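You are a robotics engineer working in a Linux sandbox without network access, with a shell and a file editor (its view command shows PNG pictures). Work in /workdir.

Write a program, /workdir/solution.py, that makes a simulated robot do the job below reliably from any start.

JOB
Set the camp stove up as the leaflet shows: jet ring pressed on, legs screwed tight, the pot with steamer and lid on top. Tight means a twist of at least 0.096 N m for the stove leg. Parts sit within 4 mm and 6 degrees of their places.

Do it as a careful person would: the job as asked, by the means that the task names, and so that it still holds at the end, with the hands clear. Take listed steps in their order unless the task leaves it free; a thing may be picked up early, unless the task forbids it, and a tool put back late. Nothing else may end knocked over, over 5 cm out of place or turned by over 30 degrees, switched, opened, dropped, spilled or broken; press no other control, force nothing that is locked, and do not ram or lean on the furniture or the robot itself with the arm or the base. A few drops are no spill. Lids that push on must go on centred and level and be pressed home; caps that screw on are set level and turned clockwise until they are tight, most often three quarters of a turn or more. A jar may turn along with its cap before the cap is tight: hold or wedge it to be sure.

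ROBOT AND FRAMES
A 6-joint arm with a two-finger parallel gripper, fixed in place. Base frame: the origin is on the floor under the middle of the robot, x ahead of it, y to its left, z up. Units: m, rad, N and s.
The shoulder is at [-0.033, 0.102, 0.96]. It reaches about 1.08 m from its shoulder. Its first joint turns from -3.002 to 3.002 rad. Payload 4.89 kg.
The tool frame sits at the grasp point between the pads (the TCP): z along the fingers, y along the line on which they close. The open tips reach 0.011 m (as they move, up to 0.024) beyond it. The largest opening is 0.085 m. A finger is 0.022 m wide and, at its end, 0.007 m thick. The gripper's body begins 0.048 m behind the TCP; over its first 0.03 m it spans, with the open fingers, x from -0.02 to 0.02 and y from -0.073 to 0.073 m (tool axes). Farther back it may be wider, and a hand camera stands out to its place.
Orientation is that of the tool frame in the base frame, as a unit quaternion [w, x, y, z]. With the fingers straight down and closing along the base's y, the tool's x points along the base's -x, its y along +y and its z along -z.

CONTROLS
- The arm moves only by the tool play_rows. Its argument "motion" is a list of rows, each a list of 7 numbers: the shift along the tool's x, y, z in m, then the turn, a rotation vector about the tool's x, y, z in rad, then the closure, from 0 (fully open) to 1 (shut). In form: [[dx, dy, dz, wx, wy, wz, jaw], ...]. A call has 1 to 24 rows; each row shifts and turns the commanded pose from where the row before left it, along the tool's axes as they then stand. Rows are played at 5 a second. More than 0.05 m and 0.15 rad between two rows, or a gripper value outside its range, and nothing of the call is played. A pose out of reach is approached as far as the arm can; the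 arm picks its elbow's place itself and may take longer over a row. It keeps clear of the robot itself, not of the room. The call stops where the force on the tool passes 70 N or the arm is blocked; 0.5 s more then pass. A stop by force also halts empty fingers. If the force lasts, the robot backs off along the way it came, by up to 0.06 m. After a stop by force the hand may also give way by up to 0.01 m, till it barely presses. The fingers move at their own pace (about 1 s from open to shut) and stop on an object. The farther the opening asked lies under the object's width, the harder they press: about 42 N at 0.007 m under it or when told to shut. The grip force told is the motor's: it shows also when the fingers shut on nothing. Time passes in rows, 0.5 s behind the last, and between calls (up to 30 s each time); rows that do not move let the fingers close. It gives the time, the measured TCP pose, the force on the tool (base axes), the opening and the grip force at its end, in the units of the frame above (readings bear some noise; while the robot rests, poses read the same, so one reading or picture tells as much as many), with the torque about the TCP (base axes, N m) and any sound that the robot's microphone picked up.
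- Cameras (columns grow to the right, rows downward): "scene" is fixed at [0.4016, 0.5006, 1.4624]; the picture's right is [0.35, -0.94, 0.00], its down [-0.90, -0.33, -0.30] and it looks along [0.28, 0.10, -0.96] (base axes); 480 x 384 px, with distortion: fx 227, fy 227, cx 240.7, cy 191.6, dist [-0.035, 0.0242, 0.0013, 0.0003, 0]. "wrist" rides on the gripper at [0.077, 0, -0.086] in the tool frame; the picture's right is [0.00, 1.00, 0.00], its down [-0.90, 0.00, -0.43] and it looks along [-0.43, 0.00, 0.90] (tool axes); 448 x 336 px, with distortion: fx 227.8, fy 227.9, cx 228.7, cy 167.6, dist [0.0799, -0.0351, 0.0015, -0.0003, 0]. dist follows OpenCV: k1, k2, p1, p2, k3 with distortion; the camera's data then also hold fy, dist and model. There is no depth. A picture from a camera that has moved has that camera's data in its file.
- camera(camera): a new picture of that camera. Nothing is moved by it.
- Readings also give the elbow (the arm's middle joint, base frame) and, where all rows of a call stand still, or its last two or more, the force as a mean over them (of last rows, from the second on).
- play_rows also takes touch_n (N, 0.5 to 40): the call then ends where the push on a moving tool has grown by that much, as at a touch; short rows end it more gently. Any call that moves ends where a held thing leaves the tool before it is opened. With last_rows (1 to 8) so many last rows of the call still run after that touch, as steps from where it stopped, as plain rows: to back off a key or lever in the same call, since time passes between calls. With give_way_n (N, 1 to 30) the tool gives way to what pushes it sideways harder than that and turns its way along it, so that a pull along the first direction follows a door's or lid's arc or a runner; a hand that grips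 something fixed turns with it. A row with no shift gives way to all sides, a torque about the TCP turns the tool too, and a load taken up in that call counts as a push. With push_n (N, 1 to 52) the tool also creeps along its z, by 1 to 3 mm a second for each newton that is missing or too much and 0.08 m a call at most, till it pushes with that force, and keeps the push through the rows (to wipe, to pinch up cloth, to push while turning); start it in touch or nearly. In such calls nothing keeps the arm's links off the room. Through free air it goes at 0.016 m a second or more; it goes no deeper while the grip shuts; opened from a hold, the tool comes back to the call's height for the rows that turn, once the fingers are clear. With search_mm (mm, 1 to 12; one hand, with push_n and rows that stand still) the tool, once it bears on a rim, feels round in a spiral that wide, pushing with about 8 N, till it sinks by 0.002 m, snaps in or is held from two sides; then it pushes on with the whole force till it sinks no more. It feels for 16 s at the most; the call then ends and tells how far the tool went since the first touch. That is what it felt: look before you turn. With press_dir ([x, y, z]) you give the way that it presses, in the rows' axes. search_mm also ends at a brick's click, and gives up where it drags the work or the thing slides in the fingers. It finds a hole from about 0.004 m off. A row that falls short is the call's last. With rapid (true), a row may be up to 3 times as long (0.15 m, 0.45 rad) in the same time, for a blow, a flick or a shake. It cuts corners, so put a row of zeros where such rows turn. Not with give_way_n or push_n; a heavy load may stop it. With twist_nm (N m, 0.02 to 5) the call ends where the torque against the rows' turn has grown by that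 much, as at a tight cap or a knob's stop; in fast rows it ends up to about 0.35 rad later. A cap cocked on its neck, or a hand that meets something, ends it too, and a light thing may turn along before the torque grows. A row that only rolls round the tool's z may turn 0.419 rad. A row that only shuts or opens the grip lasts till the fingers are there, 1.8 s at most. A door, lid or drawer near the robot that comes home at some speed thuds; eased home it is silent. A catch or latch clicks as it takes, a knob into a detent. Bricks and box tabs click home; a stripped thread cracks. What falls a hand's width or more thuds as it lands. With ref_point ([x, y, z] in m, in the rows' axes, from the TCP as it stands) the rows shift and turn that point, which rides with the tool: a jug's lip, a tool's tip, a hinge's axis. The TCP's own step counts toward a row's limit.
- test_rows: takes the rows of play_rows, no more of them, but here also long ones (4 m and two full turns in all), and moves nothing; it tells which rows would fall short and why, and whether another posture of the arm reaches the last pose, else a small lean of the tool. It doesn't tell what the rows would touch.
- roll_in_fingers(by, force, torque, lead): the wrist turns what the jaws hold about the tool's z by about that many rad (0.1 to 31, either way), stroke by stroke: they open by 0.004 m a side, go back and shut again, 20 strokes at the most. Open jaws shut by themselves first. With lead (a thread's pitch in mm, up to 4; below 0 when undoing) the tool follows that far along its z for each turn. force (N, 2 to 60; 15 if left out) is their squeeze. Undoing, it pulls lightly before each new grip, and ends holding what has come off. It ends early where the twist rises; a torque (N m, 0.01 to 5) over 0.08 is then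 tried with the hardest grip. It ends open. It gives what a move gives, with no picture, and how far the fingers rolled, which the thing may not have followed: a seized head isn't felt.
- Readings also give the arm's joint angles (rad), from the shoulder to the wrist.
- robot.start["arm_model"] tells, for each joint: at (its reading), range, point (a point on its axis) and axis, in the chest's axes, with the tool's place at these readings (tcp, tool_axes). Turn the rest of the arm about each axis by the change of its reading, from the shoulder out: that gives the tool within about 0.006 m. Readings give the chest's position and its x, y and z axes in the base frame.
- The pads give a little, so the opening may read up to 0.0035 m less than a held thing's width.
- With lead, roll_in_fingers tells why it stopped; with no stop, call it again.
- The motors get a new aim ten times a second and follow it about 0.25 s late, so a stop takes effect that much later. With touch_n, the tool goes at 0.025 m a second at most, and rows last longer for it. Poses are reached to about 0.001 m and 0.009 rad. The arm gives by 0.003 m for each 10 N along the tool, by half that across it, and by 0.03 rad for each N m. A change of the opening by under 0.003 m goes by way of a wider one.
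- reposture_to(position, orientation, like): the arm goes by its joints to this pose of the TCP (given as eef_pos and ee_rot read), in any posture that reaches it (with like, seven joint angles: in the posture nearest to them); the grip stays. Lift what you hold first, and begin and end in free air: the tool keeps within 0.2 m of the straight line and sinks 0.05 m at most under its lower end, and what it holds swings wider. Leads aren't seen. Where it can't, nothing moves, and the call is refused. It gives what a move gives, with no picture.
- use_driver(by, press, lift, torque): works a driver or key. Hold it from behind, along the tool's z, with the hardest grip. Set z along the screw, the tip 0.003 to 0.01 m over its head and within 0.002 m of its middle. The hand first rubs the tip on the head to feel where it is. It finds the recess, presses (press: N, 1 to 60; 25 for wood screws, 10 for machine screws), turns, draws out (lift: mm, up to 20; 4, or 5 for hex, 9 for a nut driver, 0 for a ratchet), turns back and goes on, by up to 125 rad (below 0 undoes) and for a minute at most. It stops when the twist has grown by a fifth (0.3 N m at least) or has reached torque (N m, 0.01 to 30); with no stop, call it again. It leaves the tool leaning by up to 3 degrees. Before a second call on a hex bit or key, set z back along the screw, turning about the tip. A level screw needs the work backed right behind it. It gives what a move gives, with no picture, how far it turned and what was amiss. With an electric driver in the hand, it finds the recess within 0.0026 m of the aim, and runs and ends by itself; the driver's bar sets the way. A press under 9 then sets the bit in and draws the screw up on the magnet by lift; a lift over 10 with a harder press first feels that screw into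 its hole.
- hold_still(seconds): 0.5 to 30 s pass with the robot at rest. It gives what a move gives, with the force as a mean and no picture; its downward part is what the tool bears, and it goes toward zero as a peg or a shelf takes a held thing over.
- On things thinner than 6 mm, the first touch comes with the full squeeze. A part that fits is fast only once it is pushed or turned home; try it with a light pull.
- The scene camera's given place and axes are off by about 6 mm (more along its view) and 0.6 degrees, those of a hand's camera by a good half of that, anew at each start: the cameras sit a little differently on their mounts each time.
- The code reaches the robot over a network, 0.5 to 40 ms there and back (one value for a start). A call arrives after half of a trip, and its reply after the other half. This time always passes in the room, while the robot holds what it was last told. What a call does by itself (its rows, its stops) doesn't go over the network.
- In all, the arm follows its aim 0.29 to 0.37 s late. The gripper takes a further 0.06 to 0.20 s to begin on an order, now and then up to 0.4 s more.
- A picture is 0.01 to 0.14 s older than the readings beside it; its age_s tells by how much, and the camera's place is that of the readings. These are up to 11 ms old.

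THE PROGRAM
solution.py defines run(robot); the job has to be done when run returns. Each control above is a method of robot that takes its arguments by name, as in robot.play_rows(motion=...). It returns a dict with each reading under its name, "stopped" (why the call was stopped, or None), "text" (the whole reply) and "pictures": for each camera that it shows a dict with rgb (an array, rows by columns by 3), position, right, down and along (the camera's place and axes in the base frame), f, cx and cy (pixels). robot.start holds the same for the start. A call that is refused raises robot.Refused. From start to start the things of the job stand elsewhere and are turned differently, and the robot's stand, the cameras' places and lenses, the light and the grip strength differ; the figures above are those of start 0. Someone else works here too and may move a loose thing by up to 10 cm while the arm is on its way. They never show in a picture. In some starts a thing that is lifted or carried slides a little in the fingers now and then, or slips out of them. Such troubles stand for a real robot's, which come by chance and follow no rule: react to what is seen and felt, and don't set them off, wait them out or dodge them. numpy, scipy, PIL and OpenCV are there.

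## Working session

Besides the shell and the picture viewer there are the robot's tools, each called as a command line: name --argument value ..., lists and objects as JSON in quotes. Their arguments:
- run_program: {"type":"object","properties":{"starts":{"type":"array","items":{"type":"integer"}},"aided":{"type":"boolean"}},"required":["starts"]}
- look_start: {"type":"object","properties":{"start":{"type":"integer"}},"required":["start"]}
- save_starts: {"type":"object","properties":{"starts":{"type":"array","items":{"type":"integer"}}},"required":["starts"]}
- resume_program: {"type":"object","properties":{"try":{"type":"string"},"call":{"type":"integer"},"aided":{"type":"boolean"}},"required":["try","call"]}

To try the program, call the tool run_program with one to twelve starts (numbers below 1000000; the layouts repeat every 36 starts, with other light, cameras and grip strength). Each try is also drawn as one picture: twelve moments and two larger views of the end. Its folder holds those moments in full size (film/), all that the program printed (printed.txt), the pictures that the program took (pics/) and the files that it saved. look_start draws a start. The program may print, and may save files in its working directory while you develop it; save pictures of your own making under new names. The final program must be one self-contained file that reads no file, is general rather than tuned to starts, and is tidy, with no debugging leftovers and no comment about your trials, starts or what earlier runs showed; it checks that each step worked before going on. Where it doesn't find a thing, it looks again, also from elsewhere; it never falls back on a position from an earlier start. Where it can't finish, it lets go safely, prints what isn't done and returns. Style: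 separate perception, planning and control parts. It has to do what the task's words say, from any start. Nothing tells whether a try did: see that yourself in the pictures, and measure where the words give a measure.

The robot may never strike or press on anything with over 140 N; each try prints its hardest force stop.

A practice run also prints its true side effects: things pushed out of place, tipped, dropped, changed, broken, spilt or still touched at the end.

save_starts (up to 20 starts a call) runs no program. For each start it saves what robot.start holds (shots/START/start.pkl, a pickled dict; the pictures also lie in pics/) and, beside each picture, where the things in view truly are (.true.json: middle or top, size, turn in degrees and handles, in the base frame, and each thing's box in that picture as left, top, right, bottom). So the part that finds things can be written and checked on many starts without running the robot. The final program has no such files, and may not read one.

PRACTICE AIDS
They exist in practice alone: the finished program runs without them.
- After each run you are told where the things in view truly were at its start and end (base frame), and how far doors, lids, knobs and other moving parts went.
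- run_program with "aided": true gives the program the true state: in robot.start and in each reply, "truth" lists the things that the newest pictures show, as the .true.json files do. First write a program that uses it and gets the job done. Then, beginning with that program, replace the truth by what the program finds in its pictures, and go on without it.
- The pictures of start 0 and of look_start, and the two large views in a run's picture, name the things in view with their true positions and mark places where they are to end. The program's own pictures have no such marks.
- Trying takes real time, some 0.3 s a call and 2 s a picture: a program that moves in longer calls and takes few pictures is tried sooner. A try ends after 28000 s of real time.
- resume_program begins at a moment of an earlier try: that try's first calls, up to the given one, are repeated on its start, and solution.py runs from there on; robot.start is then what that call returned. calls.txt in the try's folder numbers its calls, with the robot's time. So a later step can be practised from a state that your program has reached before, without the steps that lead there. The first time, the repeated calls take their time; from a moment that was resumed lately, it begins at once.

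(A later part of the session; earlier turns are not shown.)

```bash
cd /workdir; cat src/b2_eyes.py; cat src/d_control.py
```

```text
# ======================================================================================
# Perception: finding and following the parts
# ======================================================================================

class Eyes:
    """Keeps the scene up to date from the hand camera's pictures."""

    CELL = 5 * MM
    FROM_AFAR = 0.82  # things look less like themselves in the views of the whole table

    def __init__(self, scene):
        self.scene = scene
        self.camera = Camera()

    def take(self, picture, tool_p, tool_R, opening):
        return View(picture, tool_p, tool_R, opening, self.camera)

    def _group(self, thing):
        """A thing and all that moves with it."""
        riders = []
        if thing.kind is FOOT:
            studs = [Thing(STUD, seat + STUD.seat * UP) for seat in STUD_CIRCLE * heading(THIRDS)]
            riders = self.scene.fitted + [stud for stud in studs if all(
                level_distance(stud.p, part.p) > 0.02 for part in self.scene.fitted)]
        if thing.kind is HOLDER:
            riders = [Thing(LEG, np.array([peg * PEG_SPACING, 0, HOLDER.height])) for peg in self.scene.pegs]
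        return [thing] + [rider.carried_by(thing.p, thing.R) for rider in riders]

    def _others(self, kind):
        return [part for thing in self.scene.loose.values() if thing.kind is not kind for part in self._group(thing)]

    def _match(self, views, thing, others, reach, step, turns=(0.0,), slack=0):
        """The likeliest place of a thing near where it is, and the likeness there.

        The views may disagree by `slack` steps, as they do before the camera is calibrated.
        """
        shifts, best, highest = square(reach, step), thing, 0.0
        for turn in turns:
            group, total, weight = self._group(thing.moved(turn=turn)), 0.0, 0.0
            for view in views:
                score, seen = likeness(view, group, others, shifts.reshape(-1, 3), max(3 * MM, 2 * step))
                score, share = score.reshape(shifts.shape[:2]), np.minimum(seen / 40, 1).reshape(shifts.shape[:2])
                lenient = cv2.dilate(score, np.ones((2 * slack + 1,) * 2))
                total, weight = total + share * (0.8 * lenient + 0.2 * score), weight + share
            score = total / np.maximum(weight, min(len(views), 1.5))
            if score.max() > highest:
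                dx, dy, _ = shifts[np.unravel_index(score.argmax(), score.shape)]
                best, highest = thing.moved(dx, dy, turn), float(score.max())
        return best, highest

    def _refine(self, views, thing, others, reaches=(3.0, 2.0, 1.5)):
        def arrange(x):
            return self._group(thing.moved(*x))

        turns = thing.kind is FOOT or SHAPES[thing.kind].symmetry
        return thing.moved(*fit(views, arrange, [3 * MM, 3 * MM] + [0.04] * bool(turns), others, reaches))

    def _turn_to_studs(self, views, foot, others, reach=np.pi / 3):
        """The foot, turned so that its studs and legs are where they show."""
        def score(turn):
            group, total, count = self._group(foot.moved(turn=turn)), 0.0, 5.0
            for view in views:
                for post in (part for part in group if part.kind in (STUD, LEG)):
                    found, seen = likeness(view, [post], [*group, *others], np.zeros((1, 3)), 2 * MM)
                    total, count = total + found[0] * seen[0], count + seen[0]
            return total / count

        return foot.moved(turn=max(np.arange(-reach, reach, 0.03), key=score))

    # ---- the whole table

    def _floor_plan(self, views):
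        middle = np.mean([view.tool_p for view in views], axis=0)
        return square(0.6, self.CELL) + (middle[0], middle[1], self.scene.table)

    @staticmethod
    def _table_tint(views):
        """The commonest hue among the well lit pixels."""
        hues = np.vstack([view.hues[view.clear & (view.smooth[..., 1] > 70) & (view.smooth.max(2) < 245)]
                          for view in views])
        counts, edges, _ = np.histogram2d(*hues.T, bins=70, range=[[-0.45, 0.25]] * 2)
        return edges[list(np.unravel_index(cv2.GaussianBlur(counts, (0, 0), 1.5).argmax(), counts.shape))] + 0.005

    @staticmethod
    def _share(views, points, colour):
        """In what share of the views that show them the points have a colour."""
        seen = sum(view.clear[view.pixels(points)].astype(np.float32) for view in views)
        return sum(view.has_colour(points, colour).astype(np.float32) for view in views) / np.maximum(seen, 1)

    def _blobs(self, kind, views, plan, bare):
        """Places where a patch of the part's colour and size stands out from the bare table."""
        inner, outer, height = MM * np.array(SHAPES[kind].blob)
        coloured = self._share(views, plan + height * UP, SHAPES[kind].colour)
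        distance = np.linalg.norm(square(outer + 20 * MM, self.CELL), axis=2)
        inside = (distance >= inner) & (distance <= outer)
        beside = (distance < inner - 10 * MM) | (abs(distance - outer - 13 * MM) < 7 * MM)
        contrast = cv2.filter2D(coloured, -1, inside / inside.sum() - beside / beside.sum())
        contrast *= 0.1 + cv2.filter2D(bare, -1, beside / beside.sum())
        places, highest = [], contrast.max()
        while len(places) < 6 and contrast.max() > max(highest / 5, 0.02):
            places.append(plan[np.unravel_index(contrast.argmax(), contrast.shape)])
            contrast[np.linalg.norm(plan - places[-1], axis=2) < max(outer + 15 * MM, 45 * MM)] = 0
        return places

    def _candidates(self, kind, views, plan, bare, others):
        """(likeness, thing) for the best match near each place where a part of this kind may be."""
        symmetry, last = SHAPES[kind].symmetry, self.scene.loose.get(kind)
        turns = np.arange(-symmetry / 2, symmetry / 2, 0.12) if symmetry else (0.0,)
        if kind is FOOT and self.scene.fitted:
            places = (last.p + square(0.1, 0.05)).reshape(-1, 3)
        else:
            places = self._blobs(kind, views, plan, bare)
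        for place in places:
            showing = [view for view in views if view.clear[view.pixels(place + square(0.03, 0.03))].any()]
            if showing:
                guess = Thing(kind, place, last.R if last and kind in (FOOT, HOLDER) else np.eye(3))
                yield self._match(showing, guess, others, 27 * MM, 3 * MM, turns, slack=2)[::-1]

    def _find_easel(self, views, near):
        """The leaflet stands by the parts and faces the robot."""
        shape, places = SHAPES[EASEL], (near + square(0.4, 0.02)).reshape(-1, 1, 3)
        apron = np.array([(-25 * MM, y, 0) for y in np.linspace(-0.2, 0.2, 7)])
        best, highest = None, 0.0
        for yaw in np.arctan2(near[1], near[0]) + np.radians(np.arange(-48, 49, 6)):
            R = rotation(yaw * UP)
            score = (self._share(views, places + MM * np.array(shape.spots) @ R.T, shape.colour).mean(1)
                     * self._share(views, places + apron @ R.T, TABLE_COLOUR).mean(1))
            if score.max() > highest:
                best, highest = Thing(EASEL, places[score.argmax(), 0], R), score.max()
        if best is None:
            return None
        best, score = self._match(views, best, (), 60 * MM, 4 * MM, np.radians(np.arange(-10, 11, 2)), slack=1)
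        return best if score > shape.least else None

    def _find_clutter(self, views):
        """Spots on the table that are covered by something other than the job's things."""
        plan = self._floor_plan(views)[::2, ::2]
        points, things = plan.reshape(-1, 3), self.scene.things()
        seen, bare = np.zeros(len(points)), np.zeros(len(points))
        for view in views:
            shows = view.clear[view.pixels(points)]
            for thing in things:
                shows &= ~hidden(points, view.eye, thing, 7 * MM)
            seen += shows
            bare += shows & (view.has_colour(points, TABLE_COLOUR) | view.has_colour(points, TABLE_BESIDE_RED))
        seen, bare, block = seen.reshape(plan.shape[:2]), bare.reshape(plan.shape[:2]), np.ones((3, 3))
        count, labels = cv2.connectedComponents(cv2.morphologyEx(np.uint8(bare > 0), cv2.MORPH_OPEN, block))
        largest = np.uint8(labels == 1 + np.bincount(labels.ravel(), minlength=2)[1:].argmax())
        table = cv2.fillConvexPoly(np.zeros_like(largest), cv2.convexHull(cv2.findNonZero(largest)), 1)
        covered = cv2.morphologyEx(table * ((seen > 0) & (bare < 0.3 * seen)), cv2.MORPH_OPEN, block)
        spots = plan[covered > 0]
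        for thing in self.scene.loose.values():
            lengthwise = np.array([46 * MM * (thing.kind is HOLDER), 0, 0])
            local = np.maximum(abs((spots - thing.p) @ thing.R) - lengthwise, 0)
            spots = spots[np.linalg.norm(local, axis=1) > thing.kind.radius + 14 * MM]
        if self.scene.easel is not None:
            depth, aside, _ = ((spots - self.scene.easel.p) @ self.scene.easel.R).T
            spots = spots[(depth < -12 * MM) | (abs(aside) > EASEL.radius + 12 * MM + depth / 2)]
        return spots[:, :2]

    def search(self, views, wanted):
        """Look for the wanted kinds anywhere on the table; returns those that are still missing."""
        if self.camera.tint is None:
            self.camera.tint = self._table_tint(views)
        plan, found = self._floor_plan(views), {}
        bare = self._share(views, plan, TABLE_COLOUR)
        known = [part for kind, thing in self.scene.loose.items() if kind not in wanted for part in self._group(thing)]
        candidates = [pair for kind in wanted for pair in self._candidates(kind, views, plan, bare, known)]
        for score, thing in sorted(candidates, key=lambda pair: -pair[0]):
            free = all(level_distance(thing.p, other.p) > thing.kind.radius + other.kind.radius - 15 * MM
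                       for other in [*found.values(), *known])
            if free and thing.kind not in found and score > self.FROM_AFAR * SHAPES[thing.kind].least:
                found[thing.kind] = thing
            note("candidate", thing.kind.name, score, thing.p, found.get(thing.kind) is thing)
        self.scene.loose.update(found)
        if found and self.scene.easel is None:
            self.scene.easel = self._find_easel(views, np.mean([thing.p for thing in found.values()], axis=0))
        return wanted - set(found)

    def sharpen(self, kind, views):
        """Measure a thing precisely that the search has found."""
        others, thing = self._others(kind), self.scene.loose[kind]
        thing = self._refine(views, self._match(views, thing, others, 9 * MM, 1.5 * MM)[0], others)
        if kind is FOOT:
            thing = self._refine(views, self._turn_to_studs(views, thing, others), others, (2.0, 1.5))
        self.scene.loose[kind] = thing

    def calibrate(self, far, close):
        """Find the camera's true mount and the table's height, and with them every part's place."""
        views, things, camera = far + close, list(self.scene.loose.values()), self.camera
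        sightings = []
        for view in views:
            for index, thing in enumerate(things):
                if view.clear[view.pixels(thing.p)]:
                    seen, score = self._match([view], thing, self._others(thing.kind), 16 * MM, 2 * MM)
                    middle = thing.kind.height / 2 * UP
                    if score > self.FROM_AFAR * SHAPES[thing.kind].least:
                        sightings.append((view, index, middle, view.project(seen.p + middle)))

        def place(x):
            camera.shift, camera.turn = x[:3], rotation(x[3:6])
            return [thing.moved(*change, dz=x[6]) for thing, change in zip(things, x[7:].reshape(-1, 3))]

        def misses(x):
            placed = place(x)
            return np.concatenate([view.project(placed[i].p + middle) - pixel for view, i, middle, pixel in sightings]
                                  + [x / spread])

        spread = np.array([4 * MM, 4 * MM, 7 * MM] + [0.007] * 3 + [5 * MM] + [10 * MM, 10 * MM, 0.05] * len(things))
        rough = least_squares(misses, 0 * spread, loss="soft_l1", x_scale=spread, max_nfev=20).x
        legs = [part for part in self._others(None) if part.kind is LEG]
        fine = rough + fit(views, lambda x: place(rough + x), spread, legs, (3.0, 2.0, 1.5, 1.5))
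        self.scene.table += fine[6]
        self.scene.loose.update({thing.kind: thing for thing in place(fine)})
        self.sharpen(FOOT, close)
        if self.scene.easel is not None:
            turns = np.radians(np.arange(-4, 4.1))
            easel = self._match(views, self.scene.easel.moved(dz=fine[6]), (), 24 * MM, 2 * MM, turns)[0]
            self.scene.easel = self._refine(views, easel, (), (2.0, 1.5))
        self.scene.clutter = self._find_clutter(views)

    # ---- single things

    def update(self, kind, view, held=None):
        """Measure a thing anew near where it was; returns whether it is there.

        A measurement that agrees with the last one is averaged with it.
        """
        last, others = self.scene.loose[kind], self._others(kind) + ([held] if held else [])
        seen = last
        if kind is HOLDER:
            seen = self._match([view], last, others, 60 * MM, 2 * MM, np.arange(-0.3, 0.31, 0.06))[0]
        turns = np.arange(-0.12, 0.13, 0.04) if SHAPES[kind].symmetry else (0.0,)
        seen, score = self._match([view], seen, others, 12 * MM, MM, turns)
        note("update", kind.name, score)
        if score < SHAPES[kind].least:
            return False
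        if kind is FOOT and level_distance(seen.p, last.p) > 3 * MM:
            seen = self._turn_to_studs([view], seen, others)
        seen = self._refine([view], seen, others, (2.0, 1.5))
        turn = wrap(seen.yaw - last.yaw)
        if level_distance(seen.p, last.p) < 1.5 * MM and abs(turn) < 0.035:
            seen = last.moved(*(seen.p - last.p)[:2] / 2, turn / 2)
        self.scene.loose[kind] = seen
        return True

    def in_hand(self, guess, view):
        """The held part as it shows, or None. It may have slid down or turned in the fingers."""
        across = view.tool_R[:, 1]
        axes = np.array([np.cross(UP, across), across, UP])

        def arrange(x):
            turn = rotation(x[3] * across + x[4] * UP)
            return [Thing(guess.kind, view.tool_p + turn @ (guess.p - view.tool_p) + x[:3] @ axes, turn @ guess.R)]

        play = {LEG: 0.3, TRIVET: 0.4, SHIELD: 1.5}.get(guess.kind, 0.8) * MM
        spread = np.array([play, 0.5 * MM, 4 * MM, 10 * play, 0.04 if guess.kind is TRIVET else 1e-6])
        turns = np.arange(-0.2, 0.21, 0.025) if guess.kind is TRIVET else (0.0,)
        drops = np.arange(-4, 16 if guess.kind is LEG else 24, 0.5) * MM
        slides = np.array([(aside, 0, -drop) for aside in np.arange(-5, 5.1, 0.5) * play for drop in drops])
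        odds = (1 + 0.15 * np.exp(-(slides[:, 2] / (3 * MM)) ** 2)) / (1 + 0.01 * (slides[:, 0] / play) ** 2)
        scores = np.array([odds * likeness(view, arrange(np.array([0, 0, 0, 0, turn])), (), slides @ axes, 3 * MM)[0]
                           for turn in turns])
        turn, slide = np.unravel_index(scores.argmax(), scores.shape)
        seen, = arrange(fit([view], arrange, spread, (), (2.5, 2.0, 1.5), [*slides[slide], 0, turns[turn]]))
        return seen if self._confirms([view], seen, ()) else None

    def on_stove(self, guess, views):
        """A part that has just been put on the stove as it shows, or None. It may stand high or askew."""
        legs = guess.kind is LEG
        others = [part for part in self._others(None) if part.kind is not STUD]
        level = square(0.0 if legs else 5 * MM, MM).reshape(-1, 1, 3)
        shifts = (level + np.outer(np.arange(-1, 16) * MM, UP)).reshape(-1, 3)
        scores = sum(likeness(view, [guess], others, shifts, 3 * MM)[0] for view in views)
        start = shifts[np.argmax(scores * (1 + 0.1 * np.exp(-(shifts ** 2).sum(1) / (2.5 * MM) ** 2)))]

        def arrange(x):
            return [Thing(guess.kind, guess.p + x[:3], rotation([x[3], x[4], 0]) @ guess.R)]

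        spread = np.array([0.3 * MM, 0.3 * MM, 3 * MM, 0.003, 0.003] if legs else [MM, MM, 1.5 * MM, 0.015, 0.015])
        seen, = arrange(fit(views, arrange, spread, others, (2.5, 2.0, 1.5), [*start, 0, 0]))
        return seen if self._confirms(views, seen, others) else None

    @staticmethod
    def _confirms(views, thing, others):
        score = max(likeness(view, [thing], others, np.zeros((1, 3)), 2 * MM)[0][0] for view in views)
        note("confirm", thing.kind.name, score)
        return score > 0.85 * SHAPES[thing.kind].least
# ======================================================================================
# Control
# ======================================================================================

class Arm:
    """Drives the tool to absolute poses, keeping track of the aim that the robot's rows build on."""

    ROW_SHIFT, ROW_TURN, ROW_ROLL, ROWS_PER_CALL = 0.048, 0.145, 0.41, 24

    def __init__(self, robot):
        self.robot = robot
        self.jaw = 0.0
        self.sounds = ""
        self._read(robot.start)
        self._adopt_measured_pose()

    def _read(self, reply):
        self.reply = reply
        w, x, y, z = reply["ee_rot"]
        self.R = Rotation.from_quat([x, y, z, w]).as_matrix()
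        joints = reply["joint angles"]
        wound = joints[0] - joints[-1]
        yaw = wound + wrap(np.arctan2(-self.R[0, 1], self.R[1, 1]) - wound)
        lean = np.arctan2(self.R[:, 2] @ heading(yaw), -self.R[2, 2])
        self.pose = Pose(np.array(reply["eef_pos"], float), float(yaw), float(lean))
        self.opening = reply["width"]
        self.sounds += str(reply.get("heard") or "")

    def _adopt_measured_pose(self):
        self.aim, self.aim_R = self.pose, self.R

    def _rows(self, goal, step):
        """The rows from the present aim to the goal, which becomes the aim."""
        start = self.aim
        shift = np.linalg.norm(goal.p - start.p)
        turn = np.hypot(goal.yaw - start.yaw, goal.lean - start.lean)
        askew = np.linalg.norm(Rotation.from_matrix(self.aim_R.T @ start.R).as_rotvec())
        only_rolls = max(shift, askew, abs(start.lean), abs(goal.lean)) < 1e-9
        count = int(np.ceil(max(shift / step, (turn + askew) / (self.ROW_ROLL if only_rolls else self.ROW_TURN))))
        rows, p, R = [], start.p, self.aim_R
        for i in range(1, count + 1):
            pose = start.towards(goal, i / count)
            row = [*(R.T @ (pose.p - p)), *Rotation.from_matrix(R.T @ pose.R).as_rotvec(), self.jaw]
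            rows.append([round(float(value), 8) for value in row])
            p, R = pose.p, pose.R
        self.aim, self.aim_R = goal, goal.R
        return rows

    def _still(self, count=1):
        return [[0.0] * 6 + [self.jaw]] * count

    def _play(self, rows, **options):
        """Play rows; returns why the robot stopped short, or None."""
        for first in range(0, len(rows), self.ROWS_PER_CALL):
            self._read(self.robot.play_rows(motion=rows[first:first + self.ROWS_PER_CALL], **options))
            if self.reply["stopped"]:
                self._adopt_measured_pose()
                return self.reply["stopped"]
        return None

    def move(self, *goals, step=ROW_SHIFT):
        """Go through the goals in free air, pausing at sharp corners so that they are not cut."""
        rows, last = [], np.zeros(3)
        for goal in goals:
            leg = goal.p - self.aim.p
            if leg @ last < 0.7 * np.linalg.norm(leg) * np.linalg.norm(last):
                rows += self._still()
            last = leg if np.linalg.norm(leg) > 1e-6 else last
            rows += self._rows(goal, step)
        for _ in range(3):
            stop = self._play(rows or self._still())
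            if stop:
                raise Setback(f"a move was stopped ({stop})")
            if np.linalg.norm(self.pose.p - self.aim.p) < 5 * MM:
                return
            self._adopt_measured_pose()
            rows = self._rows(goals[-1], step)
        self._adopt_measured_pose()
        raise Setback("the arm did not get where it was sent")

    def settle(self, goal, tolerance=0.5 * MM):
        """Arrive exactly, from just above: long moves end a little off, short ones do not."""
        self.move(goal.shifted(3 * MM * UP))
        for _ in range(3):
            self.move(goal)
            error = self.pose.p - goal.p
            self.aim = self.aim.shifted(0.6 * error)
            if np.linalg.norm(error[:2]) < tolerance:
                break

    def lower(self, depth, force, step=4 * MM):
        """Go straight down until something pushes back; returns whether it did."""
        start = self.aim
        stop = self._play(self._rows(start.shifted(-depth * UP), step), touch_n=force)
        if stop:
            self.aim, self.aim_R = start.at_height(self.pose.p[2]), start.R
        return bool(stop)

    def feel_in(self):
        """Push straight down lightly and feel round until the held part finds its opening."""
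        down = [round(float(value), 4) for value in self.R.T @ -UP]
        self._play(self._still(3), push_n=8, press_dir=down, search_mm=3)
        self._adopt_measured_pose()

    def set_opening(self, opening, wait=True):
        """Zero shuts the fingers with their whole force. Without waiting, the next move does it."""
        self.jaw = float(np.clip(1 - opening / FULL_OPENING, 0, 1))
        if wait:
            self._play(self._still())

    def spin(self, angle, torque):
        """Screw in what stands between the fingers; returns whether the torque rose. They end open."""
        self._read(self.robot.roll_in_fingers(by=angle, lead=1.0, torque=torque))
        self._adopt_measured_pose()
        self.set_opening(self.opening, wait=False)
        return bool(self.reply["stopped"])

    def twist(self, angle):
        """Turn clockwise by a small angle; returns the torque with which that is resisted."""
        self._play(self._rows(replace(self.aim, yaw=self.aim.yaw - angle), self.ROW_SHIFT))
        return self.reply["wrist_torque"][2]

    def picture(self):
        return self.robot.camera(camera="wrist")["pictures"]["wrist"]
```

```bash
cd /workdir; cat src/c_planning.py; cat dev/data.py dev/t_surv.py dev/t_track.py
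```

```text
# ======================================================================================
# Planning
# ======================================================================================

HOVER = 45 * MM          # how far over its place a held part waits while the place is looked at
LOOK_GAP = 35 * MM       # from the top of a part to the finger tips while it is looked at
CLUTTER_HEIGHT = 45 * MM
FINGER_HALF_WIDTH = 11 * MM
CAMERA_PLACE = np.array([0.077, 0.0, -0.086])


class Kinematics:
    """The arm's link lengths, taken from the robot's own model, and what it can reach."""

    def __init__(self, start):
        model = start["arm_model"]
        points, axes, tcp = (np.array(model[key], float) for key in ("point", "axis", "tcp"))
        across = axes[1]

        def in_plane(vector):
            return float(np.linalg.norm(vector - (vector @ across) * across))

        self.shoulder = np.array(start["chest position"]) + points[0]
        self.full_stretch = in_plane(points[3] - points[1]) + in_plane(points[4] - points[3])
        self.link = abs((points[6] - points[5]) @ axes[5])
        self.hand = abs((tcp - points[5]) @ axes[6])
        self.side = (points[5] - points[0]) @ across
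        self.roll_limit = model["range"][6][1] - 0.25

    def azimuth(self, p):
        return float(np.arctan2(p[1] - self.shoulder[1], p[0] - self.shoulder[0]))

    def polar(self, azimuth, distance, z):
        return np.array([*(self.shoulder + distance * heading(azimuth))[:2], z])

    def posture(self, pose):
        """The first joint's angle, the outer wrist joint's place and the forearm's end."""
        along = pose.R[:, 2]
        wrist = pose.p - self.hand * along
        turn = self.azimuth(wrist) - np.arcsin(min(1.0, self.side / level_distance(wrist, self.shoulder)))
        across = heading(turn + np.pi / 2)
        outward = np.cross(along, across)
        return turn, wrist, wrist - self.link * outward / np.linalg.norm(outward) - self.side * across

    def spare_reach(self, pose):
        """How much farther the arm could stretch; below zero the pose is not to be used."""
        turn, _, forearm_end = self.posture(pose)
        if abs(turn - pose.yaw) > self.roll_limit:
            return -1.0
        return self.full_stretch - 7 * MM - float(np.linalg.norm(forearm_end - self.shoulder))

    def pulled_in(self, pose):
        """The pose itself, or the nearest one towards the robot that is in reach."""
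        for _ in range(4):
            lack = -self.spare_reach(pose)
            if not 0 < lack < 1:
                break
            pose = pose.shifted(-(1.1 * lack + MM) * heading(self.azimuth(pose.p)))
        return pose


def hand_balls(opening):
    """Balls (x, y, z, radius in the tool frame) that stand for fingers, gripper and camera."""
    pad, tip = opening / 2 / MM, finger_reach(opening) / MM
    finger = [(-7.5, pad + 3.5, tip - 3.5, 3.5), (0, pad + 3.5, tip - 3.5, 3.5), (7.5, pad + 3.5, tip - 3.5, 3.5),
              (-5, pad + 6, tip - 17, 6), (5, pad + 6, tip - 17, 6), (0, pad + 12, tip - 36, 12),
              (0, pad + 12, tip - 58, 18), (0, 50, -69, 21), (0, 18, -69, 21)]
    body = [(0, 0, -110, 48), (0, 0, -165, 52), (50, 0, -110, 25), (80, 0, -95, 28)]
    return np.array(finger + [(x, -y, z, r) for x, y, z, r in finger] + body) * MM


def load_balls(load):
    """Balls along the lower edge of a part that is given in the tool frame."""
    size = min(load.kind.radius, 5 * MM)
    rim = (load.kind.radius - size) * heading(np.arange(16) * np.pi / 8)
    points = np.vstack([rim + size * UP, rim + (load.kind.height / 2) * UP])
    return np.c_[load.p + points @ load.R.T, np.full(len(points), size)]


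def columns(thing):
    """Upright cylinders (x, y, radius, top) that enclose a thing."""
    kind, (x, y, z) = thing.kind, thing.p
    if kind is LEG:
        return [(x, y, kind.radius, z + LEG_SHOULDER), (x, y, 4 * MM, z + kind.height)]
    if kind is HOLDER:
        return [(*(thing.p + peg * PEG_SPACING * thing.R[:, 0])[:2], 30 * MM, z + 16 * MM) for peg in (-1, 0, 1)]
    if kind is FOOT:
        studs = thing.p + STUD_CIRCLE * heading(thing.yaw + THIRDS)
        return [(x, y, kind.radius, z + 12 * MM)] + [(sx, sy, 3 * MM, z + 23 * MM) for sx, sy, _ in studs]
    return [(x, y, kind.radius, z + kind.height)]


class Obstacles:
    """Distances from the hand, the wrist and a carried part to everything else."""

    def __init__(self, scene, kinematics, without=None):
        self.kinematics, self.easel = kinematics, scene.easel
        things = [thing for thing in scene.things()
                  if without is None or thing.kind is not without.kind or level_distance(thing.p, without.p) > 0.02]
        self.columns = np.array([column for thing in things for column in columns(thing)]
                                + [(x, y, 6 * MM, scene.table + CLUTTER_HEIGHT) for x, y in scene.clutter]
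                                ).reshape(-1, 4)

    def _to_columns(self, points):
        if not len(self.columns):
            return np.full(len(points), np.inf)
        aside = np.linalg.norm(points[:, None, :2] - self.columns[:, :2], axis=2) - self.columns[:, 2]
        above = points[:, None, 2] - self.columns[:, 3]
        outside = np.hypot(np.maximum(aside, 0), np.maximum(above, 0))
        return (outside + np.minimum(np.maximum(aside, above), 0)).min(1)

    def _to_easel(self, points):
        if self.easel is None:
            return np.full(len(points), np.inf)
        depth, aside, up = ((points - self.easel.p) @ self.easel.R).T
        return np.max([abs(aside) - EASEL.radius, depth - EASEL_DEPTH, up - EASEL.height,
                       up * np.sin(EASEL_SLOPE) - depth * np.cos(EASEL_SLOPE)], axis=0) - 6 * MM

    def to_points(self, points):
        return np.minimum(self._to_columns(points), self._to_easel(points))

    def clearance(self, pose, opening, load=None):
        balls = hand_balls(opening) if load is None else np.vstack([hand_balls(opening), load_balls(load)])
        _, wrist, forearm_end = self.kinematics.posture(pose)
        joints = [wrist, (wrist + forearm_end) / 2, forearm_end]
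        points = np.vstack([pose.p + balls[:, :3] @ pose.R.T, joints])
        return float((self.to_points(points) - np.r_[balls[:, 3], [0.06] * 3]).min())


def grasp_pose(thing, yaw, lean):
    """The tool pose that grips an upright thing with the given yaw and lean."""
    kind, pose = thing.kind, Pose(np.zeros(3), yaw, lean)
    side = pose.R[:, 1]
    if kind is TRIVET and np.cos(3 * (yaw + np.pi / 2 - thing.yaw)) < 0:
        side = -side
    tips = thing.p + kind.offset * side + (kind.tips + FINGER_HALF_WIDTH * abs(np.sin(lean))) * UP
    return pose.shifted(tips - finger_reach(kind.width) * pose.R[:, 2])


def look_height(kind):
    """How far over its grasp the tool waits while a part is looked at."""
    return kind.height - kind.tips + LOOK_GAP


def approach_opening(kind):
    return min(FULL_OPENING, kind.width + (8 if kind is FOOT else 20) * MM)


def release_opening(kind):
    return min(FULL_OPENING, kind.width + 10 * MM)


def placing_pose(load, place, yaw):
    """The tool pose that stands a held part (given in the tool frame) upright at a place."""
    lean = float(np.arctan2(-load.R[0, 2], -load.R[2, 2]))
    pose = Pose(np.zeros(3), yaw, lean)
    return pose.shifted(place - pose.R @ load.p)


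def aligned_yaw(load, foot, yaw):
    """The tool yaw nearest to the given one that suits the stove's legs.

    The trivet's eyes must be over them, and the fingers on the shield midway between two.
    """
    pose = placing_pose(load, np.zeros(3), yaw)
    if load.kind is TRIVET:
        return yaw + wrap(foot.yaw - load.carried_by(pose.p, pose.R).yaw, THIRDS[1])
    if load.kind is SHIELD:
        return yaw + wrap(foot.yaw + np.pi / 3 - np.arctan2(pose.p[1], pose.p[0]), THIRDS[1])
    return yaw


class Planner:
    """Chooses grasps, placements, views and the ways between them."""

    YAWS = np.radians(np.arange(-165, 166, 15))
    LEANS = np.radians([0, 5, 10, 15, 20, 25, 30])
    ROOMY = 12 * MM
    TRANSIT_MARGIN = 16 * MM

    def __init__(self, kinematics, scene):
        self.kinematics, self.scene = kinematics, scene

    def _obstacles(self, without=None):
        return Obstacles(self.scene, self.kinematics, without)

    def _best(self, poses, obstacles, opening, rise, avoid=()):
        """The pose with the most room, least lean and plainest yaw that can be entered from above."""
        best, lowest = None, np.inf
        for pose in poses:
            column = [pose.shifted(share * rise * UP) for share in (0, 0.5, 1)]
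            if min(self.kinematics.spare_reach(step) for step in column) < 0:
                continue
            room = min(obstacles.clearance(step, opening) for step in column)
            cost = (400 * max(0.0, self.ROOMY - room) + 6 * abs(pose.lean)
                    + 0.6 * abs(pose.yaw - self.kinematics.azimuth(pose.p))
                    + 3 * sum(abs(wrap(pose.yaw - yaw, np.pi)) < 0.5 for yaw in avoid))
            if room > -2 * MM and cost < lowest:
                best, lowest = pose, cost
        return best

    def grasp(self, thing, avoid=()):
        azimuth = self.kinematics.azimuth(thing.p)
        yaws = azimuth + self.YAWS
        if thing.kind is TRIVET:
            yaws = azimuth + wrap(thing.yaw + np.pi / 2 - azimuth + np.arange(6) * np.pi / 3)
        poses = [grasp_pose(thing, yaw, lean * np.sign(np.cos(yaw - azimuth))) for yaw in yaws for lean in self.LEANS]
        best = self._best(poses, self._obstacles(thing), approach_opening(thing.kind), look_height(thing.kind), avoid)
        if best is None:
            raise Setback(f"there is no way to grip the {thing.kind.name}")
        return best

    def placement(self, load, place):
        foot = self.scene.loose[FOOT]
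        poses = [placing_pose(load, place, aligned_yaw(load, foot, yaw))
                 for yaw in self.kinematics.azimuth(place) + self.YAWS]
        if load.kind is WICK:
            poses = [pose.shifted(WICK.slack * UP) for pose in poses]
        best = self._best(poses, self._obstacles(), release_opening(load.kind), load.kind.entry + 20 * MM)
        if best is None:
            raise Setback(f"there is no way to put the {load.kind.name} on")
        return best.yaw

    def view(self, point, yaw, lean, distance):
        """A free pose from which the point shows above the fingers, at least this far off."""
        obstacles, level = self._obstacles(), Pose(np.zeros(3), yaw, lean)
        sight = level.R @ np.array([-0.28, 0.0, 0.96])
        for extra in np.arange(0, 0.3, 0.02):
            pose = self.kinematics.pulled_in(level.shifted(point - (distance + extra) * sight - level.R @ CAMERA_PLACE))
            if obstacles.clearance(pose, FULL_OPENING) > self.TRANSIT_MARGIN:
                break
        return pose

    def survey_poses(self, start, shift=0.0):
        """Two arcs of views over the work area, in an order that begins near the tool."""
        azimuths = np.radians([20, 45, 70]) + shift
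        if self.kinematics.azimuth(start.p) > azimuths[1]:
            azimuths = azimuths[::-1]
        z = self.scene.table + 0.35
        near = [Pose(self.kinematics.polar(a, 0.63, z), a, -0.2) for a in azimuths]
        far = [Pose(self.kinematics.polar(a, 0.78, z), a, 0.05) for a in azimuths[::-1]]
        return near + far

    def _room_along(self, path, obstacles, opening, load):
        """The least clearance on a path; near its ends less is asked, as they may be close to things."""
        room = np.inf
        for a, b in zip(path, path[1:]):
            count = int(max(np.linalg.norm(b.p - a.p) / 0.015, abs(b.yaw - a.yaw) / 0.15)) + 1
            for pose in (a.towards(b, i / count) for i in range(1, count + 1)):
                from_ends = min(level_distance(pose.p, end.p) + 0.05 * abs(pose.yaw - end.yaw)
                                for end in (path[0], path[-1]))
                allowance = max(0.0, self.TRANSIT_MARGIN + 2 * MM - from_ends / 2)
                room = min(room, obstacles.clearance(pose, opening, load) + allowance)
        return room

    def route(self, start, goal, opening, load=None):
        """Waypoints from start to goal: up, across at the lowest free height, and down."""
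        obstacles, pull = self._obstacles(), self.kinematics.pulled_in
        best, most = None, -np.inf
        for z in np.arange(max(start.p[2], goal.p[2]), max(start.p[2], goal.p[2]) + 0.3, 0.015):
            first, last = pull(start.at_height(z)), pull(goal.at_height(z))
            middle = pull(first.towards(last, 0.5))
            inward = middle.shifted(-0.12 * heading(self.kinematics.azimuth(middle.p)))
            for via in (middle, inward):
                path = [start, first, via, last, goal]
                room = self._room_along(path, obstacles, opening, load)
                if room >= self.TRANSIT_MARGIN:
                    return path[1:]
                if room > most:
                    best, most = path[1:], room
        if most < 0:
            raise Setback("there is no free way for the hand")
        return best

    def foot_shift(self):
        """The grasp and the short pull that bring all studs within reach of an upright hand, or None."""
        foot = self.scene.loose[FOOT]
        screwing_height = LEG.seat + LEG.tips + finger_reach(LEG.width) + LEG.entry + 25 * MM

        def spare(shift):
            tops = foot.p + shift + STUD_CIRCLE * heading(foot.yaw + THIRDS) + screwing_height * UP
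            return min(self.kinematics.spare_reach(Pose(top, self.kinematics.azimuth(top))) for top in tops)

        if spare(0.0) > 4 * MM:
            return None
        obstacles = self._obstacles(foot)
        others = Obstacles(replace(self.scene, fitted=[]), self.kinematics, foot)
        rim = FOOT.radius * heading(np.arange(24) * np.pi / 12) + 10 * MM * UP
        best, most = None, -np.inf
        for turn in np.radians([0, -15, 15, -30, 30, -45, 45]):
            direction = self.kinematics.azimuth(foot.p) + np.pi + turn
            for length in np.arange(15, 46, 5) * MM:
                shift, grasp = length * heading(direction), grasp_pose(foot, direction - np.pi / 2, 0.0)
                room = min(others.to_points(foot.p + shift + rim).min(),
                           others.clearance(grasp.shifted(shift), approach_opening(FOOT)))
                worth = min(spare(shift), 10 * MM) + 2 * min(room, self.ROOMY) - 0.01 * length
                if room > 2 * MM and obstacles.clearance(grasp, approach_opening(FOOT)) > -5 * MM and worth > most:
                    best, most = (grasp, shift), worth
        return best

import os
os.environ['OMP_NUM_THREADS']=os.environ['OPENBLAS_NUM_THREADS']='1'
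import pickle,glob,os,sys,numpy as np,cv2
from PIL import Image
np.set_printoptions(suppress=True,precision=2,linewidth=200)
DBG=[]
def note(*a): DBG.append(a)
for f in sorted(glob.glob('/workdir/src/[ab]*.py')): exec(compile(open(f).read(),f,'exec'))
exec(open('/workdir/dev/aid_eyes.py').read().split('class TruthEyes')[0])
def load(d): return pickle.load(open(d+'/shots.pkl','rb'))
def tool(o):
    q=o['ee_rot']; return np.array(o['eef_pos']),Rotation.from_quat([*q[1:],q[0]]).as_matrix()
def mkview(s,cam): return View(s[1],*tool(s[2]),s[2]['width'],cam if isinstance(cam,Camera) else Camera(cam[:3],rotation(cam[3:])))
def truths(s): return [true_thing(t) for t in s[2]['truth'] or [] if t['name'] in NAMES and 'foot_top_z' in t]
def draw(v,things,sc=2,col=(255,255,0),im=None,others=()):
    if im is None:
        im=cv2.resize(v.rgb,None,fx=sc,fy=sc,interpolation=cv2.INTER_CUBIC)
        m=cv2.resize(v.clear.astype(np.uint8),None,fx=sc,fy=sc,interpolation=cv2.INTER_NEAREST); im[cv2.morphologyEx(m,cv2.MORPH_GRADIENT,np.ones((2,2)))>0]=(0,255,255)
    for t in things:
        p,d=v.visible_outline(t,[*things,*others],3*MM)
        for u in (v.project(t.p+p@t.R.T)+.5)*sc-.5: cv2.circle(im,(int(round(u[0]*8)),int(round(u[1]*8))),6,col,-1,cv2.LINE_AA,3)
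    return im
def mont(ims,nc,out):
    ims=list(ims)
    while len(ims)%nc: ims.append(ims[0]*0)
    Image.fromarray(np.vstack([np.hstack(ims[r:r+nc]) for r in range(0,len(ims),nc)])).save(out)
FULL=sorted(glob.glob('/workdir/runs/016*'))
ALL=sorted(glob.glob('/workdir/runs/014*'))+FULL
def truemount(d):
    return pickle.load(open('/workdir/dev/mounts.pkl','rb'))[os.path.basename(d)]
cv2.setNumThreads(1)
KIND={k.name:k for k in SHAPES}
def loadcal(d):
    a=pickle.load(open(d+'/cal.pkl','rb')); sc=Scene(); E=Eyes(sc); E.camera.shift,E.camera.turn,E.camera.tint,sc.table=a[:4]
    sc.loose={KIND[k]:Thing(KIND[k],*v) for k,v in a[4].items()}; sc.easel=a[5] and Thing(EASEL,*a[5]); sc.clutter=a[6]; return E,sc
def crop(im,v,p,half,sc):
    u=((v.project(p)+.5)*sc).astype(int); im=np.pad(im,((half,half),(half,half),(0,0))); u=np.clip(u,0,[im.shape[1]-2*half,im.shape[0]-2*half]); return im[u[1]:u[1]+2*half,u[0]:u[0]+2*half].copy()
exec(open('/workdir/dev/data.py').read())
import time
from multiprocessing import Pool
WANT=[FOOT,HOLDER,BURNER,WICK,RING,SHIELD,TRIVET,POT,STEAMER,LID]
def one(d):
    sh=load(d); sc=Scene(); E=Eyes(sc); DBG.clear(); t0=time.time()
    vs=[mkview(s,E.camera) for s in sh[:10]]; T={t.kind:t for s in sh[:10] for t in truths(s)}
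    f=set(WANT)-E.search(vs[:6],set(WANT)); t1=time.time()
    bad=[k.name for k in WANT if k not in f or level_distance(sc.loose[k].p,T[k].p)>.012]
    good={k.name:max([s for _,n,s,p,a in DBG if n==k.name and level_distance(p,T[k].p)<.012],default=0) for k in WANT}
    wrong={k.name:max([s for _,n,s,p,a in DBG if n==k.name and level_distance(p,T[k].p)>.03],default=0) for k in WANT}
    out=f"{d[-9:]} bad {bad} "+' '.join(f"{good[k.name]*100:.0f}/{wrong[k.name]*100:.0f}" for k in WANT)
    if not bad:
        E.calibrate(vs[:6],vs[6:]); 
        err=[level_distance(sc.loose[k].p,T[k].p)/MM for k in WANT]
        ye=[np.degrees(wrap(sc.loose[k].yaw-T[k].yaw,p)) for k,p in((FOOT,THIRDS[1]),(HOLDER,np.pi),(TRIVET,THIRDS[1]))]
        out+=f" | err {max(err):.1f} foot {err[0]:.1f} yaw {np.round(ye,1)} table {(sc.table-.74)/MM:.1f}"
        t=[t for s in sh[:10] for t in s[2]['truth'] if t['name']=='leaflet' and t['centre'][1]>.45]
        if t and sc.easel: f=np.radians(t[0]['yaw']+90); e=(sc.easel.p-np.array([*t[0]['centre'][:2],.74])+.0965*heading(f))@sc.easel.R; out+=f" easel {np.round(e[:2]/MM)} {np.degrees(wrap(sc.easel.yaw-f)):.0f}"
        else: out+=f' easel {sc.easel is not None} {bool(t)}'
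        pickle.dump((E.camera.shift,E.camera.turn,E.camera.tint,sc.table,{k.name:(t.p,t.R) for k,t in sc.loose.items()},sc.easel and (sc.easel.p,sc.easel.R),sc.clutter),open(d+'/cal.pkl','wb'))
    return out+f" cl {len(sc.clutter)}"
if __name__=='__main__':
    for r in Pool(2).imap(one,sorted(glob.glob(sys.argv[1])) if len(sys.argv)>1 else ALL): print(r,flush=True)
exec(open('/workdir/dev/data.py').read())
import re
from multiprocessing import Pool
def setscene(sc,s):
    st=s[2]['state']; th=truths(s); dz=sc.table-.74
    sc.loose={KIND[k]:Thing(KIND[k],p+dz*UP,R) for k,(p,R) in st['loose'].items()}; sc.pegs=st['pegs']; f=sc.loose[FOOT]
    tf=[t for t in th if t.kind is FOOT]
    if tf and level_distance(tf[0].p,f.p)<.004: f=sc.loose[FOOT]=f.moved(*(tf[0].p-f.p)[:2],wrap(tf[0].yaw-f.yaw,THIRDS[1]))
    sc.fitted=[]
    for k,p in st['fitted']:
        t=Thing(KIND[k],p); c=[u for u in th if u.kind is t.kind]
        if c and t.kind not in(LEG,TRIVET): t=replace(t,p=np.r_[(f.R.T@(c[0].p-f.p))[:2],p[2]])
        sc.fitted.append(t)
    return th
for k in SHAPES: SHAPES[k]=replace(SHAPES[k],least=0)
def one(d):
    E,sc=loadcal(d); sh=load(d); out=[]; rs=np.random.RandomState(0); dz=sc.table-.74
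    for i,s in enumerate(sh):
        lab=s[0]; kn=lab.split(':')[0]
        if i<6 or kn=='-' or 'find_again' in lab or not re.search(sys.argv[1] if len(sys.argv)>1 else '',lab): continue
        v=mkview(s,E.camera); th=setscene(sc,s); ld=s[2]['state']['load']; held=None
        def upd(k,name,held=None):
            c=[t for t in th if t.kind is k]
            if not c or level_distance(c[0].p,sc.loose[k].p)>.004: return
            keep=sc.loose[k]; sc.loose[k]=keep.moved(*rs.uniform(-2,2,2)*MM,rs.uniform(-.02,.02)); E.update(k,v,held); e=sc.loose[k].p-c[0].p; sco=DBG[-1][-1]
            ye=np.degrees(wrap(sc.loose[k].yaw-c[0].yaw,np.pi if k is HOLDER else THIRDS[1])) if k in(FOOT,HOLDER,TRIVET) else 0
            a=rs.uniform(0,6.3); sc.loose[k]=keep.moved(*(rs.uniform(.02,.04)*heading(a))[:2]); E.update(k,v,held)
            out.append((name,d[-3:],i,np.hypot(*e[:2])/MM,0,ye,sco,DBG[-1][-1])); sc.loose[k]=keep
        if 'approach' in lab: upd(HOLDER if kn=='leg' else KIND[kn],'loose '+kn)
        elif 'line_up' in lab:
            g=Thing(KIND[ld[0]],ld[1],ld[2]).carried_by(v.tool_p,v.tool_R); c=[t for t in th if t.kind is g.kind]
            if not c: continue
            t=min(c,key=lambda t:np.linalg.norm(t.p-g.p))
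            if np.linalg.norm(t.p-g.p)>.01: continue
            held=E.in_hand(g.moved(*(rs.uniform(-.6,.6)*MM*v.tool_R[:2,0]),dz=dz+rs.choice([0,0,4*MM])),v); e=held.p-t.p-dz*UP
            out.append(('hand '+kn,d[-3:],i,np.hypot(*e[:2])/MM,e[2]/MM,np.degrees(wrap(held.yaw-t.yaw,THIRDS[1]) if t.kind is TRIVET else held.tilt),DBG[-1][-1],0))
            if 'line_up' not in sh[i-1][0] and len(sys.argv)<3: upd(FOOT,'stove<'+kn,held)
        elif lab.endswith(':') and not ld:
            upd(FOOT,'stove+'+kn); part=sc.fitted.pop(); f=sc.loose[FOOT]; g=part.carried_by(f.p,f.R); c=[t for t in th if t.kind is g.kind]
            if not c: continue
            t=min(c,key=lambda t:np.linalg.norm(t.p-g.p)); h=E.on_stove(g.moved(*rs.uniform(-1,1,2)*MM*(g.kind is not LEG)),[v]); e=h.p-t.p-dz*UP; sco=DBG[-1][-1]
            h2=E.on_stove(g.moved(dz=-5*MM),[v])
            out.append(('on '+kn,d[-3:],i,np.hypot(*e[:2])/MM,e[2]/MM,np.degrees(h.tilt),sco,abs(h2.p[2]-t.p[2]-dz)/MM))
        elif 'calibrate' in lab: upd(FOOT,'stove bare')
    return out
if __name__=='__main__':
    R=sum(Pool(2).map(one,FULL),[]); G={}
    for r in R: G.setdefault(r[0],[]).append(r)
    for k,a in sorted(G.items()):
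        A=np.array([r[3:] for r in a]); w=a[A[:,0].argmax()]
        print('%-18s n%3d xy %.1f/%.1f z %+.1f/%.1f ang %.1f/%.1f score %.2f/%.2f false %.2f  worst %s#%d'%(k,len(a),A[:,0].mean(),A[:,0].max(),A[:,1].mean(),abs(A[:,1]).max(),abs(A[:,2]).mean(),abs(A[:,2]).max(),A[:,3].mean(),A[:,3].min(),A[:,4].max(),w[1],w[2]))
```

```bash
cd /workdir; ls runs | tr '\n' ' '; ls start0/pics; cat dev/aid_eyes.py dev/show.py dev/events.py dev/fake.py; time python3 dev/t_surv.py 'runs/016_start10*'
```

```text
002_start1 004_start9 005_start9 006_start9 007_start9 008_start9 009_start9 010_start9 011_start9 012_start9 013_start9 014_start36 014_start37 014_start38 014_start39 014_start40 014_start41 014_start42 014_start43 014_start44 014_start45 014_start46 014_start47 015_start0 015_start15 015_start22 015_start5 016_start100 016_start103 016_start106 016_start72 016_start75 016_start84 016_start85 016_start86 016_start87 016_start93 016_start94 016_start97 000_scene.json
000_scene.png
000_wrist.json
000_wrist.png
NAMES={'stove foot':FOOT,'leg holder':HOLDER,'brass burner':BURNER,'wick tube':WICK,'jet ring':RING,'stove leg':LEG,'wind shield':SHIELD,'trivet':TRIVET,'enamel pot':POT,'steamer basket':STEAMER,'pot lid':LID}
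def true_thing(t):
    k=NAMES[t['name']]; p=np.array([*t['centre'][:2],t['foot_top_z'][0]]); yaw=np.radians(t['yaw'])
    if k in(FOOT,TRIVET): yaw+=np.pi/2
    if k is TRIVET: p=p-.0115*heading(yaw)
    return Thing(k,p,rotation(yaw*UP))
class TruthEyes:
    def __init__(s,scene): s.scene=scene
    def take(s,pic,p,R,opening): return pic['truth']
    def _set(s,th):
        old=s.scene.loose.get(th.kind)
        if old is not None and th.kind in(FOOT,HOLDER):
            th=replace(th,R=rotation((old.yaw+wrap(th.yaw-old.yaw,np.pi if th.kind is HOLDER else THIRDS[1]))*UP))
        s.scene.loose[th.kind]=th
    def survey(s,views,wanted):
        found=set(); cl=[]
        for v in views:
            for t in v:
                if t['name']=='leaflet' and t['centre'][1]>.45:
                    f=np.radians(t['yaw']+90); s.scene.easel=Thing(EASEL,np.array([*t['centre'][:2],.74])-.0965*heading(f),rotation(f*UP))
                elif NAMES.get(t['name']) in wanted: s._set(true_thing(t)); found.add(NAMES[t['name']])
                elif 'pack' in t['name']: cl+=[(np.array(t['centre'])+rotation(np.radians(t['yaw'])*UP)@[a,b,0])[:2] for a in(-.021,.021) for b in np.linspace(-.055,.055,8)]
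        s.scene.clutter=np.array(cl).reshape(-1,2)
        return found
    def calibrate(s,a,b): pass
    def search(s,kind,near,view,lim=.2):
        for t in view:
            if NAMES.get(t['name']) is kind and level_distance(true_thing(t).p,near)<lim: s._set(true_thing(t)); return True
        return kind in(FOOT,HOLDER) and not any(NAMES.get(t['name']) is kind for t in view)
    def update(s,kind,view,held=None): return s.search(kind,s.scene.loose[kind].p,view,.02)
    def in_hand(s,guess,view):
        for t in view:
            if NAMES.get(t['name']) is guess.kind:
                th=true_thing(t)
                if np.linalg.norm(th.p-guess.p)<.03:
                    return replace(guess,p=th.p) if np.linalg.norm(th.p-guess.p)>.0015 else guess
        return guess
import pickle,sys,numpy as np,cv2
from PIL import Image
sh=pickle.load(open(sys.argv[1]+'/shots.pkl','rb'))
out=sys.argv[2]; sc=float(sys.argv[3]); nc=int(sys.argv[4])
sel=sys.argv[5:] 
ims=[]
for i,(n,p,o) in enumerate(sh):
    if sel and str(i) not in sel and not any(n.startswith(s) for s in sel): continue
    im=cv2.resize(p['rgb'],None,fx=sc,fy=sc,interpolation=cv2.INTER_CUBIC)
    cv2.putText(im,f'{i} {n}',(5,20),0,0.6,(255,255,0),2); ims.append(im)
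while len(ims)%nc: ims.append(ims[0]*0)
Image.fromarray(np.vstack([np.hstack(ims[r:r+nc]) for r in range(0,len(ims),nc)])).save(out)
import pickle,sys,glob,re,numpy as np
sys.path.insert(0,'.')
from scipy.spatial.transform import Rotation as Rot
NM={'burner':'brass burner','wick tube':'wick tube','jet ring':'jet ring','leg':'stove leg','wind shield':'wind shield','trivet':'trivet','pot':'enamel pot','steamer':'steamer basket','lid':'pot lid'}
for d in sorted(glob.glob(sys.argv[1])):
    sh=pickle.load(open(d+'/shots.pkl','rb')); out=[]; first={}
    for n,p,o in sh:
        for t in o['truth'] or []:
            if t['name']=='stove leg' or 'foot_top_z' not in t or 'centre' not in t: continue
            c=np.array(t['centre'])
            if t['name'] in first and abs(t['foot_top_z'][0]-.74)<.002 and np.linalg.norm(c-first[t['name']])>.006: out.append(f"MOVED {t['name']} {np.linalg.norm(c-first[t['name']])*1000:.0f} @{n}")
            first[t['name']]=c
        ld=o['state'] and o['state']['load']
        if ld and o['truth']:
            q=o['ee_rot']; R=Rot.from_quat([*q[1:],q[0]]).as_matrix(); P=np.array(o['eef_pos'])+R@ld[1]
            c=[t for t in o['truth'] if t['name']==NM[ld[0]] and 'foot_top_z' in t]
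            if c:
                t=min(c,key=lambda t:np.linalg.norm(np.array(t['centre'][:2])-P[:2])); e=np.array([*t['centre'][:2],t['foot_top_z'][0]])-P
                if ld[0]=='trivet': e[:2]-=.0115*np.array([np.cos(np.radians(t['yaw']+90)),np.sin(np.radians(t['yaw']+90))])
                if np.linalg.norm(e)>.002 or t['tilt']>1: out.append(f"held {ld[0]} {np.round(R.T@e*1000,1)} tilt {t['tilt']}")
    L=open(d+'/log.txt').read().splitlines()
    se=[re.match(r'\d+ [\d.]+ (\w+)',l).group(1) for l in L if 'search_mm' in l]
    print(d[-9:],'search:',se,'|','; '.join(out))
# kinematic dry run of the planner with truth
import sys,pickle,time,numpy as np
sys.path.insert(0,'.'); sys.path.insert(0,'dev')
import solution as S
from lay import layout
for i in map(int,sys.argv[1:]):
    st=pickle.load(open(f'shots/{i}/start.pkl','rb')); D=layout(i)
    sc=S.Scene(); K=S.Kinematics(st); P=S.Planner(K,sc); e=S.TruthEyes(sc)
    v=[t for n in D for t in D[n]]
    if not D['leg holder']:
        L=D['stove leg']; v.append(dict(L[0],name='leg holder',centre=list(np.mean([l['centre'] for l in L],0)),foot_top_z=[.74,.75]))
    e.survey([v],set(S.NAMES.values())-{S.LEG}); out=[]; t0=time.time()
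    cur=P.survey_poses(S.Pose(np.array([.5,.5,1.]),0))[-1]
    for k in [S.BURNER,S.WICK,S.RING,S.LEG,S.LEG,S.LEG,S.SHIELD,S.TRIVET,S.POT,S.STEAMER,S.LID]:
        try:
            if k is S.LEG and len(sc.pegs)==3:
                pl=P.foot_shift()
                if pl: out.append(f'shift{pl[1][:2]*1000}'); sc.loose[S.FOOT]=S.replace(sc.loose[S.FOOT],p=sc.loose[S.FOOT].p+pl[1])
            if k is not S.LEG and k not in sc.loose: out.append('?'); continue
            th=sc.leg_on_peg(sc.pegs[-1]) if k is S.LEG else sc.loose[k]
            g=P.grasp(th); room=P._obstacles(th).clearance(g,S.approach_opening(k))
            P.route(cur,g.shifted(S.look_height(k)*S.UP),.085)
            load=th.seen_from(g.p,g.R); f=sc.loose[S.FOOT]
            seat=k.seat*S.UP+(.046*S.heading(S.THIRDS[len(sc.pegs)-1]) if k is S.LEG else 0)
            if k is S.LEG: sc.pegs.pop()
            else: del sc.loose[k]
            y=P.placement(load,f.p+f.R@seat); goal=S.placing_pose(load,f.p+f.R@seat+(k.entry+S.HOVER)*S.UP,y)
            r=P.route(g.shifted(.025*S.UP),K.pulled_in(goal),k.width,load); cur=K.pulled_in(goal.shifted(.02*S.UP))
            sc.fitted.append(S.Thing(k,seat))
            out.append(f'{k.name[:3]} {np.degrees(g.yaw-K.azimuth(th.p)):.0f}/{np.degrees(g.lean):.0f}/{min(room*1000,99):.0f}>{np.degrees(y-K.azimuth(f.p)):.0f}')
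        except S.Setback as x: out.append('!!'+str(x))
    print(i,round(time.time()-t0),' '.join(out))
_start100 bad [] 29/0 32/19 51/25 50/19 55/0 42/0 36/17 66/20 35/18 62/41 | err 1.5 foot 0.7 yaw [0.6 0.1 0.1] table -0.4 easel [  1. 108.] 0 cl 469
_start103 bad [] 30/0 30/14 48/26 44/18 49/0 32/17 29/13 52/24 34/21 57/35 | err 1.0 foot 0.8 yaw [-0.  -0.6 -0.4] table -0.2 easel [ 2. -6.] 0 cl 364
_start106 bad [] 31/0 33/18 52/26 38/21 55/14 37/7 37/15 62/24 37/16 61/41 | err 1.4 foot 1.1 yaw [-0.4  0.   0.2] table -0.9 easel [ 1. -1.] -0 cl 1195
real	0m28.723s
user	0m44.958s
sys	0m0.646s
```

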